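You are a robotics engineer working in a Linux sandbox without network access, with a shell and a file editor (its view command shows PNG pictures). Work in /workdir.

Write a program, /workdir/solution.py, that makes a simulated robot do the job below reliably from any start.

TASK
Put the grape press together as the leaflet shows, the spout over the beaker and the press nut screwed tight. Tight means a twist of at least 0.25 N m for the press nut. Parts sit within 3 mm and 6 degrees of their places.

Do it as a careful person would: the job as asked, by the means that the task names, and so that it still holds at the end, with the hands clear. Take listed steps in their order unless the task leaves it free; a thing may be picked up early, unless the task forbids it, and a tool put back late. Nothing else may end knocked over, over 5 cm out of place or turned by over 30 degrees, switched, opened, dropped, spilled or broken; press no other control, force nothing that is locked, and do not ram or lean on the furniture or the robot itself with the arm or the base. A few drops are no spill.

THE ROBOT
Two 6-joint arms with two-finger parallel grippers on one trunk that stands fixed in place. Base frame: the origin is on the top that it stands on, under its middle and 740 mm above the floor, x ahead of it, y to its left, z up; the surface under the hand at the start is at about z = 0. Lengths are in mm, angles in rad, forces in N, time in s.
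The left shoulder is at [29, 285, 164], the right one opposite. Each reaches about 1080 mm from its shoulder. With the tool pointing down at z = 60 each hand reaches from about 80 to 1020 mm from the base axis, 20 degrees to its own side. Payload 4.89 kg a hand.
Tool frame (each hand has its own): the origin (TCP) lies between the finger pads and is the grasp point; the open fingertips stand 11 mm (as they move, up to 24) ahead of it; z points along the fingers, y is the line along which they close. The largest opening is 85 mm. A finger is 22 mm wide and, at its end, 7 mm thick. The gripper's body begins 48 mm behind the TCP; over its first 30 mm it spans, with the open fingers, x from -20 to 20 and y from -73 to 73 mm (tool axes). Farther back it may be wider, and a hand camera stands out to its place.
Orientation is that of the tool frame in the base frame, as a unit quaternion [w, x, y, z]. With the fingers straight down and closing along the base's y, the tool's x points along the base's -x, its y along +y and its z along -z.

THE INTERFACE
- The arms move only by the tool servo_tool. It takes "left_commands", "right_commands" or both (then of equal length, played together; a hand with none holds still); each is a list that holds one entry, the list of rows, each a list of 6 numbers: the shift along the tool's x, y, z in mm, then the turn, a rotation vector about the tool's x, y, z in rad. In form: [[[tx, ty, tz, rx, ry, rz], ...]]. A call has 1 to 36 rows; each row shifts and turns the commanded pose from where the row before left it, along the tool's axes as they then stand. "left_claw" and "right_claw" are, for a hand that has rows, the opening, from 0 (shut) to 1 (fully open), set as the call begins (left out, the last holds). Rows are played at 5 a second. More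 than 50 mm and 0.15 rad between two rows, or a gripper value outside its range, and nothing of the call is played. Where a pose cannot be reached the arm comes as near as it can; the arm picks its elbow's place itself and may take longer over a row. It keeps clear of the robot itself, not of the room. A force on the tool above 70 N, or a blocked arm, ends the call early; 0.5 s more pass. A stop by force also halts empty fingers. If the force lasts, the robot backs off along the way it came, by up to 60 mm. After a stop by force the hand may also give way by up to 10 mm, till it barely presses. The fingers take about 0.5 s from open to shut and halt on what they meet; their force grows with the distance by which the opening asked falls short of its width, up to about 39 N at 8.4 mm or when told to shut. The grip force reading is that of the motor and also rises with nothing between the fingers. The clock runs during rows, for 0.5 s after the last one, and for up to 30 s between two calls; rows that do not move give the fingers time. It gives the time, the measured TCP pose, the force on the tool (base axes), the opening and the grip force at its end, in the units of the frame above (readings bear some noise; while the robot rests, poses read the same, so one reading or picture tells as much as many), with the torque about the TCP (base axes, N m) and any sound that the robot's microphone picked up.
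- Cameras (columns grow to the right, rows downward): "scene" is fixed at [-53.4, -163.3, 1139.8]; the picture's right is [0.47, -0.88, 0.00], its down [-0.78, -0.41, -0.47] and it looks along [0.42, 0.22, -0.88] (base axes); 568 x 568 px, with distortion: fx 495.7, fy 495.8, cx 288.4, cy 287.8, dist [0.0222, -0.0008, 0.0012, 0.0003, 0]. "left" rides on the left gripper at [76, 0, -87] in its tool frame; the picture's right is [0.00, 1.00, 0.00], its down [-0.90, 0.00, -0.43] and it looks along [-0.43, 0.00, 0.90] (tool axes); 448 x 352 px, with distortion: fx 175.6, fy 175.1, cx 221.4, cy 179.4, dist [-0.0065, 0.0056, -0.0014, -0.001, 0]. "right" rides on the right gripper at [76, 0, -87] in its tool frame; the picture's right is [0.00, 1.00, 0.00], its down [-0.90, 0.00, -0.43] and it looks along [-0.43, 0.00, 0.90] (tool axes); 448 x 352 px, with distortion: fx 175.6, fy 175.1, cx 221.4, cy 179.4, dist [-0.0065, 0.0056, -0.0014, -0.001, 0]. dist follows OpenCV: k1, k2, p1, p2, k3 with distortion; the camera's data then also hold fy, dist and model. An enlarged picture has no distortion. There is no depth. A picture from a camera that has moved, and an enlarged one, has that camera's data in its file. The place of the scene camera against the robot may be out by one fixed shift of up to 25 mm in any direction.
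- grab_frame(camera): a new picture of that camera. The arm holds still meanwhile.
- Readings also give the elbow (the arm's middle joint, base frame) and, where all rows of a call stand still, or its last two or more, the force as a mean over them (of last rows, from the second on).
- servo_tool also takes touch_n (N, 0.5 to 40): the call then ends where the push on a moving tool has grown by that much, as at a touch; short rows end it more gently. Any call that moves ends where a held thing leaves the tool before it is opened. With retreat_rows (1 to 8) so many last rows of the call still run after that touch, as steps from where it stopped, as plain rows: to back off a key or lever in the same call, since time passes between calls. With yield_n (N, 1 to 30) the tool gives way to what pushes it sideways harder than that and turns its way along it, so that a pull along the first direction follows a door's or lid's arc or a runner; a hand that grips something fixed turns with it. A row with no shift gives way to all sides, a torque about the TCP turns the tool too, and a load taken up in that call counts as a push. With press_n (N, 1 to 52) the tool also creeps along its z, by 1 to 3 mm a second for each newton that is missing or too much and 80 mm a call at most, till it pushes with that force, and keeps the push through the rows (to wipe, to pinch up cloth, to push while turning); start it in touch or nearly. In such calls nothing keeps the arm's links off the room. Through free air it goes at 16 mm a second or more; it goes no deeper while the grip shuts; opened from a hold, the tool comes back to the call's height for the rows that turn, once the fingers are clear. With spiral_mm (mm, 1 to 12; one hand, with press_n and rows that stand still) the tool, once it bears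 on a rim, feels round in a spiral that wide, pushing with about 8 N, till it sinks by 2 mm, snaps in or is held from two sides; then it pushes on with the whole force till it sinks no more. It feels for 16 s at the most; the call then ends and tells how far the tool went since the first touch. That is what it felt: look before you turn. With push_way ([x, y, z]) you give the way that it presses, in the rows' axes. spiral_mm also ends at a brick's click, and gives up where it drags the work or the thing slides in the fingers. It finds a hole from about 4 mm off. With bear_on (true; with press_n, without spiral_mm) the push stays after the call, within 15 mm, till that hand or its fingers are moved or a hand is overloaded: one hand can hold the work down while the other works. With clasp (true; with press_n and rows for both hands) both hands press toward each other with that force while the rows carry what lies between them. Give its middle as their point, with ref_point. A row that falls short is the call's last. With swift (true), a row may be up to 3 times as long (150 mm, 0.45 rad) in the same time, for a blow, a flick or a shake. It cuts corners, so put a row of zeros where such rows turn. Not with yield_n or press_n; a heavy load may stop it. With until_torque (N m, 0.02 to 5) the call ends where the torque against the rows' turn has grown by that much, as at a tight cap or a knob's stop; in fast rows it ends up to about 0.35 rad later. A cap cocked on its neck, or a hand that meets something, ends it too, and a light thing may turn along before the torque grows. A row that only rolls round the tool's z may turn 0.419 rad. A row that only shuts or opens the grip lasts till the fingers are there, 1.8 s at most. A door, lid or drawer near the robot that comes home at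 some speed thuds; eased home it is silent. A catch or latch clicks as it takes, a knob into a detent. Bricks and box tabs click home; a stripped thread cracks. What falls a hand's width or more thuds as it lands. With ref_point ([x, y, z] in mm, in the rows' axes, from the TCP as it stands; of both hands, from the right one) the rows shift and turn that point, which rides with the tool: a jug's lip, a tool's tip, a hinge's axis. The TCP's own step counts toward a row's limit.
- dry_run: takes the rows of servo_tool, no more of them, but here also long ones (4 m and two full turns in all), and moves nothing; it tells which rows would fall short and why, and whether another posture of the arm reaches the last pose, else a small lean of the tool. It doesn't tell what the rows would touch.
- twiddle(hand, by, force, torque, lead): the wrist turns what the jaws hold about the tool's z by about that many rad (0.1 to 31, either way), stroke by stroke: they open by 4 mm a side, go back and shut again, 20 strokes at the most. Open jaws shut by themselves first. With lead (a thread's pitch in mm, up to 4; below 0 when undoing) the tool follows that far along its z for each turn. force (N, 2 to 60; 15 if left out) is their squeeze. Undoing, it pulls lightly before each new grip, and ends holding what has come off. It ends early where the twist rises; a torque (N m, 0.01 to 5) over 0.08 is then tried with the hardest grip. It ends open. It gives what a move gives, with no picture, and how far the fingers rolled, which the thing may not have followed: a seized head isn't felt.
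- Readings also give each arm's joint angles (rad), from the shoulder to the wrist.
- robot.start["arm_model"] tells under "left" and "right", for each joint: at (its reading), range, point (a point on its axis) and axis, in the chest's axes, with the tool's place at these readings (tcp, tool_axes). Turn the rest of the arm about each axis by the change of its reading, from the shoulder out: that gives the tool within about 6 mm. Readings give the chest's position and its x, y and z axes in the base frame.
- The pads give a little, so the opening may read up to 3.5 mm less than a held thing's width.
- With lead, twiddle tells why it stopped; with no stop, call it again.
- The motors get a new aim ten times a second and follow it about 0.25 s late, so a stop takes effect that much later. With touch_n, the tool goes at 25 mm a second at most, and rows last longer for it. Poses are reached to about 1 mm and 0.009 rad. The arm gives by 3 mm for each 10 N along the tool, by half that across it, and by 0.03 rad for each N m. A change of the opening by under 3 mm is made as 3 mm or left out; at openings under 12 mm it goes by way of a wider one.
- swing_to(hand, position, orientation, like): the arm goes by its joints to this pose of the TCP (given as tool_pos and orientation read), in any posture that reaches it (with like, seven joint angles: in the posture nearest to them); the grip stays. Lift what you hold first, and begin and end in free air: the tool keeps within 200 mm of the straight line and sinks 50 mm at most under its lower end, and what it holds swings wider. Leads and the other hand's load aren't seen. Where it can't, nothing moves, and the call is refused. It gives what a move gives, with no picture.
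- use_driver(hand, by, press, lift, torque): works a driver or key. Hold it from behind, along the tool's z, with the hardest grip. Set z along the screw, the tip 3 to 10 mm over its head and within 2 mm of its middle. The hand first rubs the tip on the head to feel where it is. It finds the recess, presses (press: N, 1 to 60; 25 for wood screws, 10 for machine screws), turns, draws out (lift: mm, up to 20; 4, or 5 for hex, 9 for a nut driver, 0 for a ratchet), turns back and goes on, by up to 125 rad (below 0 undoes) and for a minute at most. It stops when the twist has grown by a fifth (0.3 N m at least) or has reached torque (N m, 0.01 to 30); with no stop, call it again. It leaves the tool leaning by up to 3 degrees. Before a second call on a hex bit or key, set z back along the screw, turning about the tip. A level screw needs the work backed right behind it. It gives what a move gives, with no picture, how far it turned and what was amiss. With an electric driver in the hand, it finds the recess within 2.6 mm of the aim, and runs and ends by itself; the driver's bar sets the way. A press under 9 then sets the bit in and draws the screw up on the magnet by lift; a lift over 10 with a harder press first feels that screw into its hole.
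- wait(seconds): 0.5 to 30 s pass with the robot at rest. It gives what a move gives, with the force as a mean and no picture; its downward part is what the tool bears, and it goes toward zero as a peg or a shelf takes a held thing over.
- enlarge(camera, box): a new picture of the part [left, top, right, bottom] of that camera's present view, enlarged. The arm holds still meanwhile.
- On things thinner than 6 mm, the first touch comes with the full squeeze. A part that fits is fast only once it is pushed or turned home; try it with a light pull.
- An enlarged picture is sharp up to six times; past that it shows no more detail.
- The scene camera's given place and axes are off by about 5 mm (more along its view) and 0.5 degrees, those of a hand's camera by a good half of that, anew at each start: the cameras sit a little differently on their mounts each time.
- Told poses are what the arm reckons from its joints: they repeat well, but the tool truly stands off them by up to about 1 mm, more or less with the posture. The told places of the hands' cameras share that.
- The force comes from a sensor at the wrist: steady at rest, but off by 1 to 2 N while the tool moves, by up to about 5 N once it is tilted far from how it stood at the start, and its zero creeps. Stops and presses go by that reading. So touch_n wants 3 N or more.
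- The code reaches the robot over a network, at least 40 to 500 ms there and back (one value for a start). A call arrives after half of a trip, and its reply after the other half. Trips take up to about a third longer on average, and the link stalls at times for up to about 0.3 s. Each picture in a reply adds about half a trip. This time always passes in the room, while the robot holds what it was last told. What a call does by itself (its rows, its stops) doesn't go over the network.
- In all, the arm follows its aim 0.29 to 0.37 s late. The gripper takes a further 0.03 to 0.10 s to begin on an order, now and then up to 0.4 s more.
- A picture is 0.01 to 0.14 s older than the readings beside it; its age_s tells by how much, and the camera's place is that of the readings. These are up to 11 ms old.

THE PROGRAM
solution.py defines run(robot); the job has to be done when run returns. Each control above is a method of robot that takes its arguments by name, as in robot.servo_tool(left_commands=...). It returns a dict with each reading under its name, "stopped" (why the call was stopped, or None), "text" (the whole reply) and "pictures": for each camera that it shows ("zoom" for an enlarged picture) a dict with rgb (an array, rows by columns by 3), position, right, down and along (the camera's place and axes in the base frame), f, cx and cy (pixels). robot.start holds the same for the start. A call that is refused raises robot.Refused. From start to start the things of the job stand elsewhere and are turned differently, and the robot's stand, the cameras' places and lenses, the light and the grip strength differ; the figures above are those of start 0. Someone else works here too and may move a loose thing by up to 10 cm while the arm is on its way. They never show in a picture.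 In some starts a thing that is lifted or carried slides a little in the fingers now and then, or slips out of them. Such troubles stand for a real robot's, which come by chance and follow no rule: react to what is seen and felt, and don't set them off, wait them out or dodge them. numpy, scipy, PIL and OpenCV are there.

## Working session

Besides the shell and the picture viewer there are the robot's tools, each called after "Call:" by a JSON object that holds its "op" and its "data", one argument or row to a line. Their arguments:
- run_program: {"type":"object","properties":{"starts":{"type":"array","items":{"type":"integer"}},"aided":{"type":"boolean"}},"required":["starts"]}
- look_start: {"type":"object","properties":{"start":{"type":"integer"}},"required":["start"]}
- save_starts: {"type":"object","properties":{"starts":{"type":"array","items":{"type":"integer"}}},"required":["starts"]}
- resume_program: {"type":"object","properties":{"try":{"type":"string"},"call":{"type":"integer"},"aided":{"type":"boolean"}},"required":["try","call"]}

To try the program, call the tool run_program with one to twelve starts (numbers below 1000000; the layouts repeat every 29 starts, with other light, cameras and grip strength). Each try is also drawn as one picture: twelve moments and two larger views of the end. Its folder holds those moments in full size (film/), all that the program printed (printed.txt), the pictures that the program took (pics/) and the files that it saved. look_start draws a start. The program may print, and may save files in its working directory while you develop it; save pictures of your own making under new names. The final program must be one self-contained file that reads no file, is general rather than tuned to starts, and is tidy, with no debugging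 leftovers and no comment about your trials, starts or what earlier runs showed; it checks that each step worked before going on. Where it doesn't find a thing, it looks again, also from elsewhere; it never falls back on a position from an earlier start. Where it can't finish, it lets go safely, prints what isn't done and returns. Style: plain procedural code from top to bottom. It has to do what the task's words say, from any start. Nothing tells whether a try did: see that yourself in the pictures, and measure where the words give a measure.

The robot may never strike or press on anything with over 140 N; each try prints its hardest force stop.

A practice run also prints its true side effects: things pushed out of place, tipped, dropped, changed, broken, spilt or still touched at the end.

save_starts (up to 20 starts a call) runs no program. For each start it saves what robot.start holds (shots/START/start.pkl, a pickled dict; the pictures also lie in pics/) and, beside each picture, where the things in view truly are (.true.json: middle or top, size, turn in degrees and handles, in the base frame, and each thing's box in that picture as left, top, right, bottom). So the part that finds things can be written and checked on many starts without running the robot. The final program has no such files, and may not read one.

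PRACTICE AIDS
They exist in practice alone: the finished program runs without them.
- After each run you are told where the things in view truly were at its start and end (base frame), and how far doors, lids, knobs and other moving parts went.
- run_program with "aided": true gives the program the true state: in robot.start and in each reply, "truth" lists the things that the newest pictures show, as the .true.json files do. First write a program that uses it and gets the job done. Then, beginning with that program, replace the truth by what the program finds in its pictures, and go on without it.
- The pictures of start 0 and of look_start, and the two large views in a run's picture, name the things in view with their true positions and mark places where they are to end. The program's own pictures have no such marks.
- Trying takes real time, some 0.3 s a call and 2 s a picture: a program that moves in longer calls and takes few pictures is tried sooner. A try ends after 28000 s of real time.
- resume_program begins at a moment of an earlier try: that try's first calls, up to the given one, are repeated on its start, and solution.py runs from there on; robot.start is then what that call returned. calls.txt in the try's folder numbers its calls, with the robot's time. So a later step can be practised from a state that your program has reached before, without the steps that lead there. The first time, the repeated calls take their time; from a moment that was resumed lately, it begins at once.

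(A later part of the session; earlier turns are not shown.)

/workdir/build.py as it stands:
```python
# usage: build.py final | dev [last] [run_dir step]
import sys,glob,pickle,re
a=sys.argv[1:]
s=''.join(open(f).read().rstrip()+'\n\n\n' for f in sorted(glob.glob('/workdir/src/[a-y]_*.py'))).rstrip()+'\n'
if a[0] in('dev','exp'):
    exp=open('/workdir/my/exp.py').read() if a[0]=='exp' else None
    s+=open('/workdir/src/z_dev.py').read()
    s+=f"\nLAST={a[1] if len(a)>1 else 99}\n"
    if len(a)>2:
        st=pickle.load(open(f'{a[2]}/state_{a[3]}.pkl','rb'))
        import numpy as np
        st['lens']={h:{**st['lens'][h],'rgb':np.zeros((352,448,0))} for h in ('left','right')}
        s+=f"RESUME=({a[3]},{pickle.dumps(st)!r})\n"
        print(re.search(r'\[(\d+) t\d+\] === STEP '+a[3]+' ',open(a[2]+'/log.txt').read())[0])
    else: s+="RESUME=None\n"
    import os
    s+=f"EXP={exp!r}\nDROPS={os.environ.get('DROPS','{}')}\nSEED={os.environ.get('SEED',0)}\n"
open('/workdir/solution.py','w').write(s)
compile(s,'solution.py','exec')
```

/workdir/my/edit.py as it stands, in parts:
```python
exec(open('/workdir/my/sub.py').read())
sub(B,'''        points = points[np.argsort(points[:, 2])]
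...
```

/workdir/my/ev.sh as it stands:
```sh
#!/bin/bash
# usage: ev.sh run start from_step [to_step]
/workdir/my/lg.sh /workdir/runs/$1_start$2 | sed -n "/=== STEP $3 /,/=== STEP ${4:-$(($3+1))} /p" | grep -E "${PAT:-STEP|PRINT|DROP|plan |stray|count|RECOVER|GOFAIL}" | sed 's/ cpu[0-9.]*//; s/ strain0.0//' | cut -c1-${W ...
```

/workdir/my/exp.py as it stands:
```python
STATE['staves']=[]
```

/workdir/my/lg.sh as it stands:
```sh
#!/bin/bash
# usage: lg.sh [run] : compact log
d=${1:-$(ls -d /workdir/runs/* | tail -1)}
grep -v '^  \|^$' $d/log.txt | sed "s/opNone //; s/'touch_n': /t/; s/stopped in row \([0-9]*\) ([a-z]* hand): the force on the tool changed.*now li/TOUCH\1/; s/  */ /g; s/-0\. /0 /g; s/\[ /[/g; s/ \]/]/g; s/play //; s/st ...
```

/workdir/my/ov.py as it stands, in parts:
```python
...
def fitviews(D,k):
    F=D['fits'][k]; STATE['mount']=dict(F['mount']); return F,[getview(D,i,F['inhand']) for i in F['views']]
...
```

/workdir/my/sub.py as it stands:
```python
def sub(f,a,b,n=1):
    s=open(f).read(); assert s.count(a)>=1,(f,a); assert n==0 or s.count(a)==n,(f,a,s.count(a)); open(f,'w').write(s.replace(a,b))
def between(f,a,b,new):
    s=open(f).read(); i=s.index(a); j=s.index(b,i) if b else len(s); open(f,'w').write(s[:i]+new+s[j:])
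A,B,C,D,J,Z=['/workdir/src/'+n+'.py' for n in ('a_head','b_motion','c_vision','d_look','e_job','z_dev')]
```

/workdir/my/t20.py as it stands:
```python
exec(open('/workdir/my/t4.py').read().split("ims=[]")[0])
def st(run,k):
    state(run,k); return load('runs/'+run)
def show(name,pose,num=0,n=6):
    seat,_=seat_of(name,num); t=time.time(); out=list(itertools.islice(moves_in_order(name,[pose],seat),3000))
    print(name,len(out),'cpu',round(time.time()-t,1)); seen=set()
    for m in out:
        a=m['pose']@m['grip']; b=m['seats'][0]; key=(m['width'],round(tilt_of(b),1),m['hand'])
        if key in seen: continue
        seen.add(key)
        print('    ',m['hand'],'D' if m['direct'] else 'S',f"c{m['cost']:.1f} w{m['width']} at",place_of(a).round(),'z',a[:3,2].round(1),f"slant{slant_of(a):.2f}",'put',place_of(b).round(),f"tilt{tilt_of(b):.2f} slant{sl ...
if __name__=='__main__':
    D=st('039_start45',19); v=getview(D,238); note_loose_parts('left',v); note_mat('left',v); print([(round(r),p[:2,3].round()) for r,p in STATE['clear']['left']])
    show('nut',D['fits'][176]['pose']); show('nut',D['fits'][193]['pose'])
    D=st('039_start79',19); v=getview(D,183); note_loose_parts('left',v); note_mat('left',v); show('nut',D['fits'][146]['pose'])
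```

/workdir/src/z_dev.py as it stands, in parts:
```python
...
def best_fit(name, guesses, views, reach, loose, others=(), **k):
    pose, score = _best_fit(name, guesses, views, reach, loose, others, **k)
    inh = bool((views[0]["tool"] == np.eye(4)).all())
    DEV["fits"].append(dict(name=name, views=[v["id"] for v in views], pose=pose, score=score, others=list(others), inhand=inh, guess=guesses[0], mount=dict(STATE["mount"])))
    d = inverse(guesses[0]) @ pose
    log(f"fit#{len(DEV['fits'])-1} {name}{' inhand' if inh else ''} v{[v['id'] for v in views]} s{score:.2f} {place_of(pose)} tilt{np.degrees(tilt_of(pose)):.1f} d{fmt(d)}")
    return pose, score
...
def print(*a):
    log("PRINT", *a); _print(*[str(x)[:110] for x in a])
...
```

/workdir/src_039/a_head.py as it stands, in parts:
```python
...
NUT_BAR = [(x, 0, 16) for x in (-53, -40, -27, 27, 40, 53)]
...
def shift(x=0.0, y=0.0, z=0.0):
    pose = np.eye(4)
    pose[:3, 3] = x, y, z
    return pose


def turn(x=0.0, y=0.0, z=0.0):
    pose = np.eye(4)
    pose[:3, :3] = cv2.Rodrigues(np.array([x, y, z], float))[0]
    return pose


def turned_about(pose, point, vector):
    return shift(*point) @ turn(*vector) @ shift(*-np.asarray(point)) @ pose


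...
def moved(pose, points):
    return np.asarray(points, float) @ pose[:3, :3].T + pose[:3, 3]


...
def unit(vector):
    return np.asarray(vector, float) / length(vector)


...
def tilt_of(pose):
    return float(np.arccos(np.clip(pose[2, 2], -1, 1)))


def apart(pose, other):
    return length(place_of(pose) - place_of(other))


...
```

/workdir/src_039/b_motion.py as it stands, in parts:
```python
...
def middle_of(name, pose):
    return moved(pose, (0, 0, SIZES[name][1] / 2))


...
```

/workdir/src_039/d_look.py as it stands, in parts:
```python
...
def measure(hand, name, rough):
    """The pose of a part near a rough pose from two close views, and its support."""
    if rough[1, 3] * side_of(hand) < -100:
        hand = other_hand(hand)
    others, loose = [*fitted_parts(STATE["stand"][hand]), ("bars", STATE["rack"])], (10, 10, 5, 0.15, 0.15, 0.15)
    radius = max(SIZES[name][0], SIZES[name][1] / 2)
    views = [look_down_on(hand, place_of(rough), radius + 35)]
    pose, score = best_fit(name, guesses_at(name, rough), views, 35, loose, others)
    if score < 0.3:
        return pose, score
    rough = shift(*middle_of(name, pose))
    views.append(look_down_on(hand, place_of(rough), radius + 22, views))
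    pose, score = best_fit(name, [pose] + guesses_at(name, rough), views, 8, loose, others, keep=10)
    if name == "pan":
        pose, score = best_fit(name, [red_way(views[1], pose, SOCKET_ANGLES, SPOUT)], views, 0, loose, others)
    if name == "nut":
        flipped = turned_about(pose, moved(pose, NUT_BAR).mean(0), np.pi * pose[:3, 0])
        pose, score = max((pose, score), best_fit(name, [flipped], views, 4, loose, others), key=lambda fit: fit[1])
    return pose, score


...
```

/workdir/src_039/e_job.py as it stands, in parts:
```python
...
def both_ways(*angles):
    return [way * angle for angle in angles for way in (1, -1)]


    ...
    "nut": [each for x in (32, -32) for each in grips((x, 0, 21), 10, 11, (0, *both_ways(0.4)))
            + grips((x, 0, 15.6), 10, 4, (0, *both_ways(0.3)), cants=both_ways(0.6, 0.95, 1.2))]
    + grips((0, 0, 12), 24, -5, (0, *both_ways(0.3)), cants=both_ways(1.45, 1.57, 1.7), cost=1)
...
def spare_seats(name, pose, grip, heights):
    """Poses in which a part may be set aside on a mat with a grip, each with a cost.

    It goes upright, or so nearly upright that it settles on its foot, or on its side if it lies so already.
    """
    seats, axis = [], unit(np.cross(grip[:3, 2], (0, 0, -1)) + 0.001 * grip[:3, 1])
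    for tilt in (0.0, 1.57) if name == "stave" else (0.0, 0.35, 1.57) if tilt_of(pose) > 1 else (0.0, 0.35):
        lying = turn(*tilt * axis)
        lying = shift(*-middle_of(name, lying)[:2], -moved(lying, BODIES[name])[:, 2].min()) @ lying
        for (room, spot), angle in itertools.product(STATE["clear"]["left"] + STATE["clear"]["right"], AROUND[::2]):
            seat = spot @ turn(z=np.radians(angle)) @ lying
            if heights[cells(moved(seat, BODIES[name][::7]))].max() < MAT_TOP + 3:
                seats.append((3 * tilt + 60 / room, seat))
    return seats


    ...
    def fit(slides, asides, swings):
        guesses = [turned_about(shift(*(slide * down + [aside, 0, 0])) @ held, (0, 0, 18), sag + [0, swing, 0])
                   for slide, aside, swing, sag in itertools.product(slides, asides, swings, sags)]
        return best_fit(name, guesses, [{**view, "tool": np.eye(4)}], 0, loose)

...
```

```bash
cd /workdir && cat > my/e1.py <<'E'
exec(open('/workdir/my/sub.py').read())
sub(D,'''        flipped = turned_about(pose, moved(pose, NUT_BAR).mean(0), np.pi * pose[:3, 0])
        pose, score = max((pose, score), best_fit(name, [flipped], views, 4, loose, others), key=lambda fit: fit[1])
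''','''        # It looks much the same when it is turned over about its bar or about its foot.
        flipped = [pose @ shift(z=2 * height) @ turn(x=np.pi) for height in (NUT_BAR[0][2], 2)]
        fits = [(pose, score)] + [best_fit(name, [each], views, 4, loose, others) for each in flipped]
        pose, score = max(fits, key=lambda fit: fit[1])
''')
between(J,'''    It goes upright, or so nearly upright''','''        lying = turn(*tilt * axis)''','''    It goes upright, or so nearly upright that it settles on its foot, or else on its side. The nut's bar stays level.
    """
    seats, axis = [], unit(np.cross(grip[:3, 2], (0, 0, -1)) + 0.001 * grip[:3, 1])
    axis = np.sign(axis) * [1, 0, 0] if name == "nut" else axis
    tilts = [(0.0, 0.0), (1.57, 4.7) if name == "stave" else (0.35, 1.0)]
    tilts += [(min(tilt_of(pose), 2.0), 10.0)] * (name != "stave" and tilt_of(pose) > 1)
    for tilt, cost in tilts:
''')
sub(J,"seats.append((3 * tilt + 60 / room, seat))","seats.append((cost + 60 / room, seat))")
sub(J,"cants=both_ways(0.6, 0.95, 1.2))]","cants=both_ways(0.6, 0.95, 1.2, 2.85))]")
E
python3 my/e1.py; python3 my/t20.py; cat > my/t21.py <<'E'
exec(open('/workdir/my/t20.py').read().rsplit("if __name__",1)[0])
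for run,ks in (('039_start79',(145,150,153,156)),('039_start45',(4,7,176,182,187,192)),('039_start70',None),('039_start76',None)):
    D=st(run,19)
    for k in ks or [i for i,F in enumerate(D['fits']) if F['name']=='nut' and len(F['views'])==2][:1]:
        F,views=fitviews(D,k); pose=F['pose']; name='nut'; loose=(10, 10, 5, 0.15, 0.15, 0.15)
        flipped = [pose @ shift(z=2 * height) @ turn(x=np.pi) for height in (NUT_BAR[0][2], 2)]
        fits = [(pose, F['score'])] + [best_fit(name, [each], views, 4, loose, F['others']) for each in flipped]
        print(run,k,[(round(s,2),round(middle_of('nut',p)[2]),round(np.degrees(tilt_of(p)))) for p,s in fits])
E
python3 my/t21.py
```

```text
[(113, array([403., 380.])), (105, array([361., 390.])), (94, array([319., 402.])), (94, array([427., 348.])), (88, array([433., 408.])), (81, array([279., 410.]))]
nut 33 cpu 3.2
     left S c10.6 w10 at [361. 255.  53.] z [ 0.2  0.5 -0.8] slant0.59 put [363. 387.  19.] tilt0.35 slant0.85 3
     left S c17.0 w24 at [340. 269.  51.] z [-0.3  0.2 -0.9] slant0.42 put [413. 386.  33.] tilt1.78 slant0.54 3
     right S c18.7 w24 at [340. 269.  51.] z [-0.3  0.2 -0.9] slant0.42 put [ 326. -247.   33.] tilt1.78 slant0.54 3
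nut 12 cpu 0.6
     left S c22.3 w10 at [374. 370.  42.] z [-0.1 -0.3 -1. ] slant0.28 put [ 338. -147.   37.] tilt2.00 slant0.85 3
     right S c25.4 w10 at [431. 339.  42.] z [ 0.1  0.3 -1. ] slant0.30 put [ 315. -248.   37.] tilt2.00 slant0.85 3
nut 11 cpu 0.6
     left S c21.6 w10 at [267. 229.  42.] z [ 0.   0.3 -1. ] slant0.30 put [ 297. -151.   37.] tilt2.00 slant0.85 3
     right S c23.6 w10 at [267. 229.  42.] z [ 0.   0.3 -1. ] slant0.30 put [ 303. -233.   37.] tilt2.00 slant0.85 3
039_start79 145 [(0.45, 43, 4), (0.84, 26, 180), (0.84, 26, 180)]
039_start79 150 [(0.46, 48, 3), (0.5, 36, 179), (0.88, 26, 180)]
039_start79 153 [(0.48, 47, 2), (0.49, 35, 180), (0.87, 25, 180)]
039_start79 156 [(0.39, 49, 1), (0.61, 30, 178), (0.85, 27, 179)]
039_start45 4 [(0.65, 10, 99), (0.55, 12, 99), (0.29, 10, 77)]
039_start45 7 [(0.72, 17, 99), (0.55, 17, 97), (0.3, 17, 78)]
039_start45 176 [(0.73, 33, 102), (0.52, 33, 98), (0.17, 34, 86)]
039_start45 182 [(0.47, 49, 2), (0.75, 29, 179), (0.83, 27, 180)]
039_start45 187 [(0.48, 49, 3), (0.6, 32, 179), (0.83, 27, 180)]
039_start45 192 [(0.45, 48, 1), (0.87, 27, 179), (0.87, 26, 179)]
039_start70 269 [(0.81, 26, 2), (0.61, 33, 177), (0.46, 8, 179)]
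039_start76 136 [(0.82, 28, 1), (0.61, 34, 173), (0.42, 7, 177)]
```

```bash
cd /workdir && python3 - <<'E'
exec(open('/workdir/my/sub.py').read())
sub(J,"seats.append((cost + 60 / room, seat))","seats.append((cost + 60 / room + apart(spot, pose) / 400, seat))")
E
python3 my/t20.py; python3 build.py dev 99 runs/039_start79 19
```

```text
[(113, array([403., 380.])), (105, array([361., 390.])), (94, array([319., 402.])), (94, array([427., 348.])), (88, array([433., 408.])), (81, array([279., 410.]))]
nut 33 cpu 2.9
     left S c10.9 w10 at [361. 255.  53.] z [ 0.2  0.5 -0.8] slant0.59 put [363. 387.  19.] tilt0.35 slant0.85 3
     left S c17.3 w24 at [340. 269.  51.] z [-0.3  0.2 -0.9] slant0.42 put [413. 386.  33.] tilt1.78 slant0.54 3
     right S c19.3 w24 at [338. 271.  61.] z [-0.2  0.1 -1. ] slant0.19 put [367. 400.  33.] tilt1.78 slant0.31 3
nut 12 cpu 0.5
     left S c22.7 w10 at [435. 350.  42.] z [-0.1 -0.3 -1. ] slant0.28 put [284. 401.  37.] tilt2.00 slant0.85 3
     right S c26.9 w10 at [431. 339.  42.] z [ 0.1  0.3 -1. ] slant0.30 put [ 331. -172.   37.] tilt2.00 slant0.85 3
nut 11 cpu 0.5
     left S c22.2 w10 at [267. 229.  42.] z [ 0.   0.3 -1. ] slant0.30 put [309. 408.  37.] tilt2.00 slant0.85 3
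     right S c24.7 w10 at [267. 229.  42.] z [ 0.   0.3 -1. ] slant0.30 put [ 291. -153.   37.] tilt2.00 slant0.85 3
[761 t1327] === STEP 19 
```

Call:
{"op": "resume_program", "data": {
  "try": "039_start79",
  "call": 761
}}

```text
start 79: the program ran to its end; ended at 1675 s after 171 calls; force stops 0; side effects: none; picture: runs/040_start79/film.png
truly, at the start (base frame, mm): press stand middle [367.0, 74.0, 112.0], turned -94.0 degrees; juice pan middle [423.0, 415.0, 27.0], turned 2.0 degrees; top hoop middle [249.0, 434.0, 23.0], turned -88.0 degrees; enamel beaker middle [466.0, 234.0, 38.0], turned -122.0 degrees; thrust washer middle [236.0, 319.0, 25.0], turned -88.0 degrees; stave middle [440.0, -98.0, 64.0], turned -90.0 degrees; stave middle [440.0, -154.0, 64.0], turned -90.0 degrees; stave middle [440.0, -210.0, 64.0], turned -90.0 degrees; stave middle [440.0, -266.0, 64.0], turned -90.0 degrees; stave middle [440.0, -322.0, 64.0], turned -90.0 degrees; stave middle [495.0, -98.0, 64.0], turned -90.0 degrees; stave middle [495.0, -154.0, 64.0], turned -90.0 degrees; stave middle [495.0, -210.0, 64.0], turned -90.0 degrees; stave middle [495.0, -266.0, 64.0], turned -90.0 degrees; stave middle [495.0, -322.0, 64.0], turned -90.0 degrees; strainer disc middle [345.0, -125.0, 23.0], turned -90.0 degrees
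truly, at the end (base frame, mm): press stand middle [367.0, 74.0, 112.0], turned -94.0 degrees; juice pan middle [392.0, 71.0, 87.0], turned -94.0 degrees; top hoop middle [407.0, 71.0, 173.0], turned -139.0 degrees; enamel beaker middle [282.0, 80.0, 39.0], turned 81.0 degrees; thrust washer middle [407.0, 71.0, 201.0], turned -142.0 degrees; stave middle [367.0, 104.0, 129.0], turned -130.0 degrees; stave middle [394.0, 121.0, 129.0], turned -166.0 degrees; stave middle [426.0, 119.0, 129.0], turned 158.0 degrees; stave middle [451.0, 98.0, 129.0], turned -58.0 degrees; stave middle [459.0, 67.0, 129.0], turned 86.0 degrees; stave middle [448.0, 37.0, 129.0], turned -129.0 degrees; stave middle [420.0, 20.0, 129.0], turned -165.0 degrees; stave middle [388.0, 22.0, 129.0], turned 158.0 degrees; stave middle [363.0, 43.0, 129.0], turned -58.0 degrees; stave middle [355.0, 74.0, 129.0], turned 87.0 degrees; strainer disc middle [407.0, 71.0, 91.0], turned -27.0 degrees
```

```bash
cd /workdir; cat runs/040_start79/printed.txt; my/lg.sh runs/040_start79 | cut -c1-200 | head -70
```

```text
[0 t1327] === STEP 19 nut 0
[2 t1330] loose v0 nut2.9(298,234)
[2 t1330] sight nut left [297.8 234. 36.]
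[5 t1332] fit#0 nut v[1] s0.82 [298.6 234.4 34.2] tilt3.7 d[0.9 0.4 20.2] rv[0.4 -5.9 -179.6]
[8 t1339] fit#1 nut v[1, 2] s0.57 [298.1 234.4 16.3] tilt2.0 d[0.6 -1.1 -17.9] rv[0.9 3.1 179.9]
[8 t1339] fit#2 nut v[1, 2] s0.88 [298.6 234.8 39.5] tilt179.6 d[0.8 0.4 8.7] rv[2. -0.5 0.]
[8 t1339] fit#3 nut v[1, 2] s0.88 [298.6 234.8 39.6] tilt179.6 d[0.8 0.4 -19.3] rv[2. -0.4 0.]
[10 t1339] plan left nut STOPGAP w10 tilt2.0 c22.2 dry2 cpu0.7 at[266.6 228.8 42.9] z[0. 0.3 -1.] roll-0.5 strain0.0 put[335.4 421.8 43.3] z[-0.4 0.7 -0.7] roll2.3
[13 t1356] fit#4 nut v[3] s0.84 [298.5 234.8 38.3] tilt179.1 d[-0.1 0 1.3] rv[0.5 0.2 0.]
[15 t1360] settle n2 [0. -0.1 0.1] [2. 2.6 4.2]
[16 t1361] left n5 {t5.0} -> [266.3 228.7 41.8] F[0.8 -0.4 1.6] w24.4 g0.2 
[17 t1362] left n1 op0.0 {} -> [266.3 228.9 41.4] F[1.3 0.4 -0.2] w10.0 g26.8 
[23 t1379] settle n2 [0.3 -0.1 0.1] [0.3 4. -2.3]
[24 t1382] left n12 {t4.0} -> [335.2 422.6 44.1] F[1.8 0.8 -0.7] w10.0 g27.3 TOUCH11
[25 t1384] left n1 op20.0 {} -> [335.3 422.6 44.1] F[1.6 0.8 1.1] w20.0 g0.1 
[31 t1390] fit#5 stand v[5] s0.83 [406.9 71.4 -0.1] tilt0.1 d[0 0.5 -0.1] rv[0. -0.1 0]
[34 t1393] fit#6 nut v[4, 6] s0.19 [410.2 78. 217.8] tilt4.1 d[-2.9 -7. 2.8] rv[-4.2 3.8 150.5]
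[36 t1400] loose v7 nut1.6(322,412)
[36 t1400] sight nut left [322. 411.7 36.]
[39 t1403] fit#7 nut v[8] s0.79 [292.6 424.3 19.7] tilt96.9 d[-29.3 12.5 5.7] rv[93.7 27.6 21.9]
[42 t1408] fit#8 nut v[8, 9] s0.81 [309.4 397.3 30.8] tilt98.5 d[0.1 14.7 30.2] rv[164. 13.1 1.2]
[42 t1408] fit#9 nut v[8, 9] s0.52 [293.6 424. 29.5] tilt99.7 d[-0.2 3.4 1.2] rv[18.4 0 0]
[42 t1408] fit#10 nut v[8, 9] s0.13 [308.9 399. 31.9] tilt90.1 d[0.6 1.3 2.5] rv[8.5 -1.3 3.9]
[44 t1408] plan left nut STOPGAP w10 tilt0.4 c12.5 dry2 cpu0.9 at[327.5 437. 49.7] z[0.1 -0.5 -0.9] roll0.6 strain0.5 put[367.6 276.3 46.7] z[0.5 0.6 -0.6] roll0.3
[47 t1425] fit#11 nut v[10] s0.74 [309.4 397.4 30.6] tilt98.6 d[0 0.1 0.1] rv[-0.2 1. -0.1]
[49 t1429] settle n2 [0.1 -0.1 0.] [1.4 0.8 -1.]
[50 t1430] left n5 {t5.0} -> [328.2 437.1 50.1] F[0.3 2.3 -0.4] w24.4 g0.0 
[51 t1432] left n1 op0.0 {} -> [328.2 437. 50.3] F[0.6 1. 0.3] w10.0 g26.8 
[58 t1449] settle n3 [-0.5 -0.7 -0.4] [3.1 -2.5 -2.9]
[59 t1452] left n12 {t4.0} -> [367.8 276.9 45.9] F[2.2 -0.9 -2.7] w10.0 g26.8 TOUCH12
[60 t1453] left n1 op20.0 {} -> [367.9 276.9 46.1] F[1.9 -0.9 -1.] w20.4 g0.1 
[66 t1460] fit#12 stand v[12] s0.81 [406.3 71.2 0] tilt0.1 d[-0.6 0.2 -0.1] rv[0. 0. 0.]
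[69 t1463] fit#13 nut v[11, 13] s0.19 [413.1 69.4 209.] tilt1.3 d[-6.4 1.3 -6.1] rv[1.2 0.7 72.]
[71 t1467] loose v14 nut3.3(363,316)
[71 t1467] sight nut left [362.9 315.8 36.]
[74 t1470] fit#14 nut v[15] s0.86 [362.2 315.4 9.] tilt1.5 d[-0.8 -0.4 -5.] rv[0.7 1.7 117.6]
[77 t1476] fit#15 nut v[15, 16] s0.83 [362.3 315.7 14.8] tilt1.1 d[0.2 -0.1 5.8] rv[-0.4 -0.1 -0.1]
[77 t1476] fit#16 nut v[15, 16] s0.63 [363.6 316. 45.2] tilt176.7 d[-0.5 0.8 1.6] rv[2.1 1. -0.3]
[77 t1476] fit#17 nut v[15, 16] s0.46 [361.6 315.8 22.3] tilt178.6 d[0.4 -0.7 -3.5] rv[-2.3 -0.4 0.2]
[79 t1476] plan left nut c1.2 dry2 cpu0.2 at[362.8 316.1 48.5] z[0 0 -1.] roll0.7 strain0.0 put[406.8 71.2 248.7] z[0. 0 -1.] roll-0.1
[82 t1493] fit#18 nut v[17] s0.86 [362.3 316.2 14.5] tilt0.4 d[-0.3 0.2 -0.3] rv[0.7 0.3 0.1]
[85 t1498] settle n3 [-0.3 0.3 0.] [-1.7 -2.2 -0.3]
[86 t1500] left n7 {t5.0} -> [363. 316.2 48.9] F[0.5 1.5 0.2] w44.4 g0.0 
[87 t1502] left n1 op0.0 {} -> [362.9 316.2 49.] F[0.5 1.8 0.2] w28.8 g27.0 
[92 t1509] fit#19 nut inhand v[18] s0.76 [-1. -0.3 35.4] tilt179.0 d[1. 0.2 -1.7] rv[0.3 -1. 2.2]
[93 t1509] fit#20 stand v[19] s0.77 [407.1 71. -0.1] tilt0.1 d[0.2 0.1 -0.2] rv[0. 0 0.2]
[94 t1512] settle n1 [0.1 0 -0.4] [1.3 -2.8 -0.2]
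[95 t1514] left n9 {t5.0} -> [406.7 71.1 249.7] F[3.1 1.5 0.8] w28.8 g26.6 
[96 t1516] left n1 op38.8 {} -> [406.3 71.2 248.4] F[0.5 1.4 -0.1] w38.4 g0.1 
[102 t1520] fit#21 stand v[21] s0.72 [407.1 70.9 -0.2] tilt0.1 d[0.2 0. -0.2] rv[0 0 0.1]
[105 t1523] fit#22 nut v[20, 22] s0.82 [407.1 70.8 213.4] tilt0.3 d[-0.3 0.3 -1.6] rv[0.3 -0.1 135.]
[107 t1532] left n3 {t6.0} -> [407. 71.3 247.1] F[0.6 1.3 0.1] w44.8 g0.0 
[108 t1533] left n1 op0.0 {} -> [406.8 71.1 247.4] F[-1. 0. 1.2] w31.6 g26.2 
[109 t1535] left n5 {'press_n': 4, 'until_torque': 0.15} -> [406.7 71.1 247.] F[-4. 1.5 5.8] w31.6 g25.9 
[111 t1540] left n2 {t6.0} -> [406.9 71.5 247.] F[0.6 1.6 0.2] w44.0 g0.1 
[112 t1542] left n1 op0.0 {} -> [406.8 71.5 247.2] F[0.8 1.7 0.2] w31.6 g26.6 
[113 t1546] left n12 {'press_n': 4, 'until_torque': 0.15} -> [406.9 71.1 246.3] F[-0.3 2.2 4.9] w31.6 g27.3 
[115 t1551] left n2 {t6.0} -> [406.9 71.3 247.] F[0.3 1.4 0.1] w44.0 g0.0 
[116 t1553] left n1 op0.0 {} -> [406.9 71.3 247.2] F[0.6 1.5 0.1] w31.2 g26.7 
[117 t1556] left n12 {'press_n': 4, 'until_torque': 0.15} -> [406.8 71.2 246.4] F[0.3 1. 2.9] w31.2 g26.9 
[119 t1561] left n2 {t6.0} -> [406.8 71.3 246.4] F[0.6 1.3 0.1] w44.0 g0.1 
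[120 t1563] left n1 op0.0 {} -> [406.9 71.2 246.6] F[1.3 1.2 0.5] w31.2 g27.3 
[121 t1566] left n12 {'press_n': 4, 'until_torque': 0.15} -> [407. 71.3 246.] F[0.5 1.7 5.5] w31.2 g27.0 
[123 t1572] left n2 {t6.0} -> [406.9 71.3 246.] F[0.7 1.2 0.] w43.6 g0.0 
[124 t1573] left n1 op0.0 {} -> [406.9 71.3 246.2] F[0.7 1.3 0.1] w31.2 g26.7 
[125 t1577] left n12 {'press_n': 4, 'until_torque': 0.15} -> [406.7 71.3 245.3] F[-0.5 2. 5.4] w31.2 g26.7 
[127 t1582] left n2 {t6.0} -> [406.8 71.2 245.5] F[0.5 1.4 0.4] w43.6 g0.0 
[128 t1584] left n1 op0.0 {} -> [406.8 71.2 245.8] F[0.8 1.2 1.1] w31.2 g26.5 
[129 t1587] left n12 {'press_n': 4, 'until_torque': 0.15} -> [407.1 71.3 244.7] F[1. 1.2 3.1] w31.2 g26.7 
[131 t1593] left n2 {t6.0} -> [407. 71.2 244.8] F[0.9 1.6 0.3] w43.6 g0.3 
```

View /workdir/runs/040_start79/film.png

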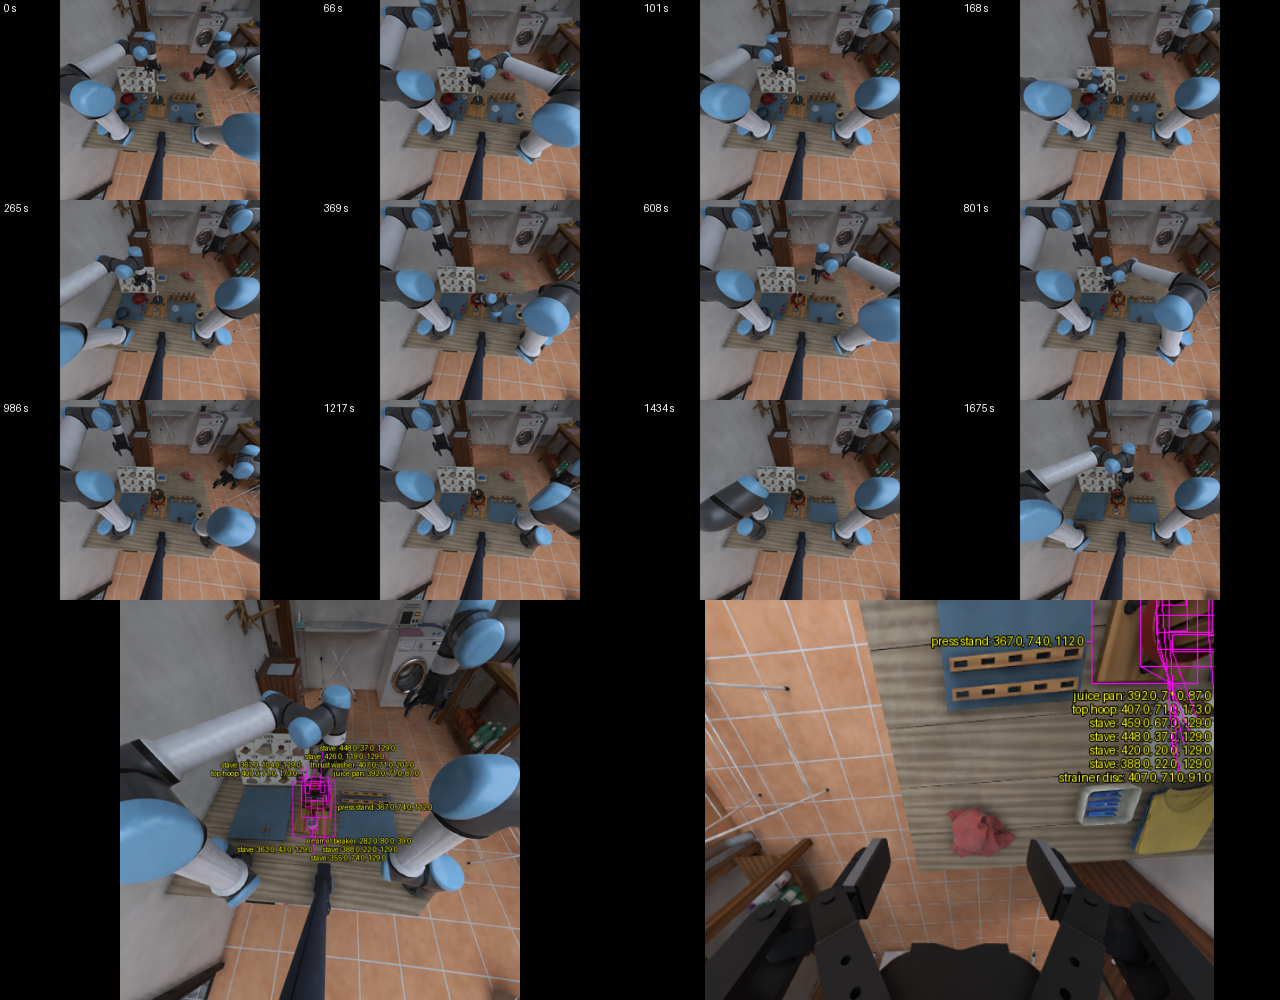

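```bash
cd /workdir && my/lg.sh runs/040_start79 | cut -c1-170 | tail -9; echo; PAT='.' W=200 my/ev.sh 039 70 1 | grep -v "stand v\|settle" | head -70
```

```text
[157 t1660] left n12 {'press_n': 4, 'until_torque': 0.15} -> [407. 70.9 241.8] F[1.3 1.5 1.5] w30.0 g26.6 stopped in row 11 (left hand): the torque grew by the amount ask
[158 t1662] left n3 {} -> [406.9 70.9 242.1] F[0.8 1.4 1.9] w29.6 g26.5 
[159 t1663] left n4 {'press_n': 4, 'until_torque': 0.15} -> [406.9 71. 242.6] F[0.4 1.7 2.1] w28.4 g26.2 stopped in row 4 (left hand): the torque grew by the amount asked
[160 t1664] left n3 {} -> [406.9 71. 242.7] F[0.5 1.2 1.] w28.4 g27.0 
[161 t1666] left n3 {} -> [406.9 71. 242.7] F[0.3 1.3 0.8] w28.4 g27.3 
[162 t1667] left n1 op38.4 {} -> [406.8 71. 242.6] F[0.8 1. 0.2] w38.0 g0.0 
[168 t1672] fit#23 stand v[24] s0.78 [407. 71.4 -0.1] tilt0.1 d[0.1 0.4 -0.2] rv[0.1 -0.1 -0.1]
[171 t1675] fit#24 nut v[23, 25] s0.83 [407. 71.1 203.4] tilt0.3 d[0.1 0 -2.7] rv[-0.1 -0.4 106.7]
[171 t1675] end; real 598 s

[54 t94] === STEP 1 beaker 0
[55 t94] loose v23 blo8.1(209,-349) blo7.6(245,-267) was3.6(246,324) nut2.9(304,248) pla1.9(313,-369) hoo1.9(214,470) bea1.7(498,238) str1.5(329,-127) pan1.4(426,436)
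[55 t94] sight beaker left [498.5 237.6 58.]
[58 t100] fit#3 beaker v[24] s0.95 [497.1 237. 15.7] tilt0.1 d[-1.4 -0.6 1.7] rv[0. -0.1 -0.1]
[61 t106] fit#4 beaker v[24, 25] s0.81 [496.9 237.1 14.6] tilt0.1 d[-0.2 0.1 -1.1] rv[0.1 0.1 -0.1]
[63 t106] plan left beaker c2.4 dry2 at[498.5 237.1 55.6] z[0.3 0. -1.] roll-0.1 put[255. 76.2 57.] z[0.3 0 -1.] roll-0.8
[66 t122] fit#5 beaker v[26] s0.71 [496.9 237. 14.4] tilt0.3 d[0 -0.1 -0.3] rv[0 -0.4 0]
[70 t128] left n9 {t5.0} -> [497.8 237.3 55.5] F[0.5 0. 0.5] w68.4 g0.0 
[71 t130] left n1 op0.0 {} -> [497.8 237.2 55.8] F[0.5 0.3 0.4] w52.1 g43.4 
[73 t133] DROP beaker row 2 of 18 [497.7 237.2 152.8]
[74 t134] PRINT beaker: dropped for a test
[74 t134] RECOVER left beaker load 66.9 [497.9 237. 225.4] from [496.9 237. 14.4]
[75 t136] left n1 op0.0 {} -> [498. 237. 225.2] F[0.7 0. -0.4] w0.0 g35.3 
[76 t137] left n1 op10.0 {} -> [497.9 237. 225.1] F[0.7 0.2 -0.4] w9.9 g0.0 
[85 t145] fit#7 beaker v[27, 29] s0.23 [253.3 77.1 18.3] tilt0.8 d[-0.3 0.8 2.3] rv[-0.3 -0.7 0.]
[87 t148] loose v30 blo8.1(209,-349) blo7.6(245,-267) was3.6(245,325) nut2.8(303,247) hoo2.0(213,469) pla1.9(313,-369) str1.5(329,-127) pan1.4(425,437)
[89 t151] loose v31 blo8.1(209,-349) blo7.6(245,-267) nut2.5(304,247) hoo2.0(213,469) pla1.9(313,-369) str1.5(329,-127) pan1.4(432,435)
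[91 t154] loose v32 blo8.1(209,-349) blo7.6(245,-267) was3.9(246,325) nut3.3(304,247) hoo2.0(213,469) pla1.9(313,-369) pan1.4(432,435) str1.2(332,-127)
[93 t158] loose v33 blo8.1(209,-349) blo7.6(245,-267) was3.9(245,323) pla1.9(313,-369) hoo1.9(215,469) nut1.6(303,245) pan1.3(429,447) str1.2(332,-127)
[96 t164] loose v34 blo9.3(209,-349) blo8.6(245,-267) was3.9(245,323) pla2.0(313,-369) hoo1.9(215,469) nut1.6(303,245) str1.5(329,-127) pan1.3(429,447)
[96 t164] sight beaker right [329.3 -122.6 58.]
[99 t167] fit#8 beaker v[35] s0.45 [323.2 -112.3 35.7] tilt84.2 d[-6.1 10.3 21.7] rv[-2. 120.5 133.4]
[102 t173] fit#9 beaker v[35, 36] s0.11 [323.2 -112. 33.6] tilt84.0 d[0. -2.2 0.1] rv[-0.2 0.1 0.1]
[102 t173] sight beaker right [343.3 -160.6 58.]
[105 t177] fit#10 beaker v[37] s0.35 [342.9 -118.4 16.1] tilt18.2 d[-0.4 42.2 2.1] rv[18.3 1.1 27.6]
[108 t183] fit#11 beaker v[37, 38] s0.27 [346.1 -122.6 13.9] tilt15.1 d[0.8 -5.6 -0.6] rv[-7.3 -39.8 -137.]
[110 t187] loose v39 blo9.3(209,-349) was3.9(245,323) hoo1.9(215,469) str1.8(329,-127) pla1.7(313,-369) nut1.6(303,245) pan1.3(429,447)
[110 t187] sight beaker right [338.6 -116.7 58.]
[113 t191] fit#12 beaker v[40] s0.42 [355.2 -110.5 44.3] tilt87.5 d[16.6 6.3 30.3] rv[2.5 -123.9 -129.5]
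[116 t197] fit#13 beaker v[40, 41] s0.15 [352. -108.2 25.4] tilt88.0 d[3.3 -18.9 1.5] rv[0.5 -0.4 0.5]
[116 t197] sight beaker right [362.6 -148.7 58.]
[119 t201] fit#14 beaker v[42] s0.43 [364.1 -172. 49.9] tilt85.4 d[1.5 -23.3 35.9] rv[67.6 65. 74.2]
[122 t206] fit#15 beaker v[42, 43] s0.11 [365.2 -173.6 48.9] tilt83.0 d[-1.7 -1.1 1.] rv[-2.3 1.1 3.1]
[124 t210] loose v44 blo9.3(209,-349) was3.9(245,323) blo3.2(244,-271) hoo1.9(215,469) pla1.7(313,-369) nut1.6(303,245) str1.4(330,-129) pan1.3(429,447)
[124 t210] sight beaker right [478.2 177.4 58.]
[128 t217] fit#16 beaker v[45] s0.39 [451.1 122.9 25.8] tilt89.7 d[-27.1 -54.5 11.8] rv[13.6 120.1 120.6]
[131 t223] fit#17 beaker v[45, 46] s0.38 [434.4 136.4 24.] tilt90.9 d[19.3 -1.9 9.4] rv[0.7 -79.8 0.9]
[134 t229] loose v47 blo7.1(210,-347) blo6.3(244,-265) was3.9(245,323) pla2.3(312,-367) hoo1.9(215,469) nut1.6(303,245) str1.4(330,-129) pan1.3(429,447)
[134 t229] sight beaker right [352. -150.6 58.]
[137 t233] fit#18 beaker v[48] s0.38 [364.4 -159.8 33.] tilt83.5 d[12.4 -9.2 19.] rv[61.1 67.6 71.8]
[140 t239] fit#19 beaker v[48, 49] s0.09 [365.5 -170.4 27.9] tilt84.0 d[-10.4 -5.7 0.1] rv[0.5 -0.3 2.3]
[140 t239] sight beaker right [312. -162.6 58.]
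[143 t243] fit#20 beaker v[50] s0.38 [327.8 -143.9 25.1] tilt17.0 d[15.7 18.7 11.1] rv[8.3 18.6 116.7]
[146 t249] fit#21 beaker v[50, 51] s0.22 [323.8 -142.2 24.2] tilt12.1 d[3.3 2.4 -1.5] rv[-3.5 -7.3 -32.2]
[146 t249] sight beaker left [265.5 451.5 58.]
[150 t256] fit#22 beaker v[52] s0.42 [225.6 454.6 21.7] tilt88.4 d[-39.9 3.2 7.7] rv[82.8 36.1 36.4]
[153 t262] fit#23 beaker v[52, 53] s0.30 [224.1 456.2 30.] tilt91.3 d[0. 8.3 -1.9] rv[3. -15.6 0.4]
[153 t262] sight beaker right [330.2 -98.6 58.]
[157 t269] fit#24 beaker v[54] s0.43 [355.1 -109.8 50.9] tilt88.4 d[24.9 -11.2 36.9] rv[-5.8 123.2 126.7]
[160 t275] fit#25 beaker v[54, 55] s0.13 [353.5 -107. 25.7] tilt88.5 d[3.7 -25.1 2.1] rv[0.1 0.6 5.]
[160 t275] sight beaker left [263.5 491.5 58.]
[164 t282] fit#26 beaker v[56] s0.47 [297.3 471.6 26.9] tilt91.5 d[33.9 -19.9 12.9] rv[2.6 -127.6 -124.4]
[167 t289] fit#27 beaker v[56, 57] s0.39 [304.8 471.7 41.] tilt90.1 d[-7.4 14.1 -0.6] rv[-1.3 0.4 2.1]
[167 t289] sight beaker left [267.3 469.2 58.]
[170 t292] fit#28 beaker v[58] s0.44 [233.2 476.5 25.4] tilt88.9 d[-34.1 7.2 11.4] rv[64.7 78. 85.1]
[173 t297] fit#29 beaker v[58, 59] s0.19 [237.3 489. 22.8] tilt91.1 d[10.7 -3.7 7.3] rv[0.8 -28.5 -4.9]
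[173 t297] sight beaker left [253.3 431.2 58.]
[176 t301] fit#30 beaker v[60] s0.48 [230.7 462.5 45.6] tilt90.9 d[-22.6 31.2 31.6] rv[79.5 49.5 41.6]
[179 t306] fit#31 beaker v[60, 61] s0.28 [230.8 463.7 27.2] tilt90.0 d[2.8 -18.2 -0.3] rv[-0.9 1. 5.3]
[179 t306] sight beaker left [324.4 -135.3 58.]
[183 t314] fit#32 beaker v[62] s0.44 [335.4 -111.7 38.6] tilt83.4 d[11. 23.6 24.6] rv[0.8 -119.5 -134.3]
[186 t319] fit#33 beaker v[62, 63] s0.12 [334.9 -109.2 26.5] tilt83.1 d[0.5 -12.3 1.1] rv[-0.2 -0.1 3.6]
[186 t319] sight beaker left [478.4 194.7 58.]
[190 t326] fit#34 beaker v[64] s0.61 [445.2 177.2 43.8] tilt86.6 d[-33.2 -17.5 29.8] rv[-1.7 -119.9 -126.9]
[193 t332] fit#35 beaker v[64, 65] s0.43 [448. 178.8 17.8] tilt85.7 d[-5. -25.8 -0.1] rv[-0.9 0. -0.7]
[193 t332] sight beaker left [491.8 184.5 58.]
[196 t335] fit#36 beaker v[66] s0.52 [499.8 180.5 23.] tilt85.2 d[8. -4. 9.] rv[3.3 -120.3 -130.9]
[199 t340] fit#37 beaker v[66, 67] s0.16 [499.3 180.7 21.2] tilt85.3 d[0.5 -1.9 0] rv[0.1 -0.3 2.1]
[201 t340] plan left beaker STOPGAP w52 tilt0.4 c10.5 dry2 at[447.1 210.9 30.2] z[0 -0.6 -0.8] roll-1.5 put[366.4 292.1 54.5] z[0.3 0.5 -0.9] roll-1.4
[204 t362] fit#38 beaker v[68] s0.44 [443.4 176.9 17.8] tilt83.5 d[0.2 4.7 -1.7] rv[0.4 -2.2 0]
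```

```bash
cd /workdir && PAT='.' W=420 my/ev.sh 039 63 1 | grep -v "stand v\|settle" | head -40
```

```text
[54 t103] === STEP 1 beaker 0
[55 t103] loose v23 blo7.9(210,-275) was3.4(241,225) hoo2.0(229,365) nut1.8(325,159) pla1.5(292,-465) str1.5(354,-227) blo1.4(514,-411) pan1.2(423,353)
[55 t103] sight beaker left [477. 145.4 58.]
[58 t109] fit#3 beaker v[24] s0.85 [496.5 130.4 12.4] tilt30.2 d[19.6 -15.1 -1.6] rv[30.2 1.6 1.7]
[61 t116] fit#4 beaker v[24, 25] s0.79 [496.5 130.2 11.6] tilt30.3 d[0 -0.6 -0.6] rv[0.1 0.4 -2.4]
[63 t116] plan left beaker c3.1 dry2 at[499.5 108.9 46.5] z[0.2 0.4 -0.9] roll0.0 put[216.8 -8. 56.9] z[0.3 0. -1.] roll-1.1
[66 t132] fit#5 beaker v[26] s0.76 [496.7 130.4 11.8] tilt30.0 d[0 0.4 0.1] rv[-0.1 -0.6 -0.3]
[70 t140] left n10 {t5.0} -> [500.2 109.9 47.2] F[-1.7 -0.6 -0.7] w68.4 g0.2 
[71 t142] left n1 op0.0 {} -> [500.1 109.7 47.1] F[-1.9 -0.8 -0.4] w50.4 g40.7 
[73 t147] left n7 {} -> [494. 101.2 298.1] F[-1.6 -0.3 -0.8] w0.0 g29.4 stopped in row 7 (left hand): the held thing left the tool; the commanded pose is now the measured one ['heard:thud']
[73 t147] GOFAIL from [494.1 101.1 69.4] rv[50.6 162.3 35.3] via [array([494.1, 101.1, 297.8])] at [494. 101.2 298.1] rv[50.7 162.4 35.5] [0.571, 0.122, 0.0, 1.62, 1.74, 1.995, -0.033] time_s: 146.8 | left_tool_pos: [494.0, 101.2, 298.1] | left_orientation: [0.054, 0.291, 0.933, 0.204] | left_wrist_force: [-1.6, -0.3, -0.8] | left_moment: [0.05, -0.23, -0.07] | left_gripper_width: 0.0 | left_gripper_force: 29.4 | lef
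[73 t147] PRINT beaker: the left hand was stopped in row 7 (left hand): the held thing left the tool; the commanded pose is now the measured one
[73 t147] RECOVER left beaker load 0.0 [494. 101.2 298.1] from [496.7 130.4 11.8]
[74 t148] left n1 op0.0 {} -> [494.1 101.1 298.] F[-1.7 -0.6 -0.5] w0.0 g29.2 
[75 t149] left n1 op10.0 {} -> [494.1 101.1 298.] F[-1.5 -0.3 -0.6] w10.1 g0.2 
[83 t157] fit#7 beaker v[27, 29] s0.21 [214.4 -7.7 16.] tilt1.3 d[-0.9 0.5 0.1] rv[-1.1 -0.2 0.]
[85 t161] loose v30 blo7.9(210,-275) was3.4(241,226) hoo2.0(229,366) nut1.8(325,158) pla1.5(292,-465) str1.5(354,-227) blo1.4(514,-411) pan1.2(423,352)
[85 t161] sight beaker left [506.8 179.8 58.]
[88 t166] fit#8 beaker v[31] s0.88 [524.4 163.3 12.3] tilt29.8 d[17.6 -16.5 -1.7] rv[21.8 24.9 87.8]
[91 t172] fit#9 beaker v[31, 32] s0.65 [525.1 163. 10.8] tilt30.0 d[-0.3 -1.4 -1.] rv[0.2 0.4 1.]
[93 t172] plan left beaker c5.2 dry2 at[546.4 165.7 45.7] z[-0.3 0.2 -0.9] roll2.1 put[216.8 -8. 56.9] z[0.3 0. -1.] roll2.1
[96 t187] fit#10 beaker v[33] s0.78 [524.2 163.1 11.5] tilt29.8 d[0.7 -0.9 0.3] rv[0 0.3 -0.2]
[100 t194] left n10 {t5.0} -> [551.2 159.2 72.4] F[-0.9 -0.5 0.] w67.9 g0.1 TOUCH5 
[100 t194] PRINT beaker: the fingers met something beside the beaker
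[100 t194] RECOVER left beaker 67.9 [551.2 159.2 72.4] from None
[109 t206] fit#12 beaker v[34, 36] s0.21 [217.9 -9.5 19.9] tilt0.8 d[2.5 -1.5 4.] rv[0.5 0.7 0]
[110 t209] left n31 op85.0 {} -> [125.3 34.2 316.1] F[0.1 0.1 0.4] w84.7 g0.1 stopped in row 9 (left hand): the arm was blocked; the commanded pose is now the measured one 
[110 t209] GOFAIL from [55.5 -48.4 295.4] rv[-174.8 41.5 0.4] via [array([370., 330., 400.])] at [125.3 34.2 316.1] rv[-178.5 -22.1 0.9] [1.047, -0.295, 0.0, 1.897, 1.595, 1.562, -1.847] time_s: 208.7 | left_tool_pos: [125.3, 34.2, 316.1] | left_orientation: [-0.001, 0.992, 0.123, -0.005] | left_wrist_force: [0.1, 0.1, 0.4] | left_moment: [0.0, 0.01, 0.0] | left_gripper_width: 84.7 | left_gripper_force: 0.1 | left_jo
[110 t209] PRINT beaker: the left hand was stopped in row 9 (left hand): the arm was blocked; the commanded pose is now the measured one
[110 t209] RECOVER left beaker 84.7 [125.3 34.2 316.1] from None
[118 t217] fit#14 beaker v[37, 39] s0.20 [217.5 -7.4 19.7] tilt2.0 d[2.2 0.6 3.8] rv[-1. 1.7 0]
[120 t224] loose v40 blo7.9(210,-275) was3.3(241,224) hoo2.0(229,364) nut1.8(325,158) pla1.5(292,-465) str1.5(354,-227) blo1.4(514,-411) pan1.3(423,352)
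[120 t224] sight beaker left [507.3 178.1 58.]
[123 t229] fit#15 beaker v[41] s0.76 [524. 162.4 8.] tilt30.7 d[16.7 -15.8 -6.] rv[22.1 25.7 86.5]
[126 t235] fit#16 beaker v[41, 42] s0.82 [524.2 162.7 12.4] tilt29.9 d[0.2 2.1 3.8] rv[-0.8 0. -3.5]
[128 t235] plan left beaker c5.3 dry2 at[547.5 163.9 47.] z[0.1 -0.1 -1.] roll-0.2 put[218.2 -8.7 57.6] z[0.6 -0.1 -0.8] roll-0.9
[131 t254] fit#17 beaker v[43] s0.68 [524.5 162.7 12.5] tilt29.1 d[0.2 0 0.3] rv[0 -0.8 0.1]
[133 t259] left n10 {t5.0} -> [547.2 164.1 47.8] F[0.3 -0.1 0.1] w67.9 g0.0 
[134 t261] left n1 op0.0 {} -> [547.3 164.2 48.] F[0.5 -0.4 0.4] w51.6 g40.9 
[139 t273] fit#18 beaker inhand v[44] s0.66 [26.5 -0.1 34.1] tilt144.4 d[0.4 -0.1 -1.4] rv[0 1.2 0]
```

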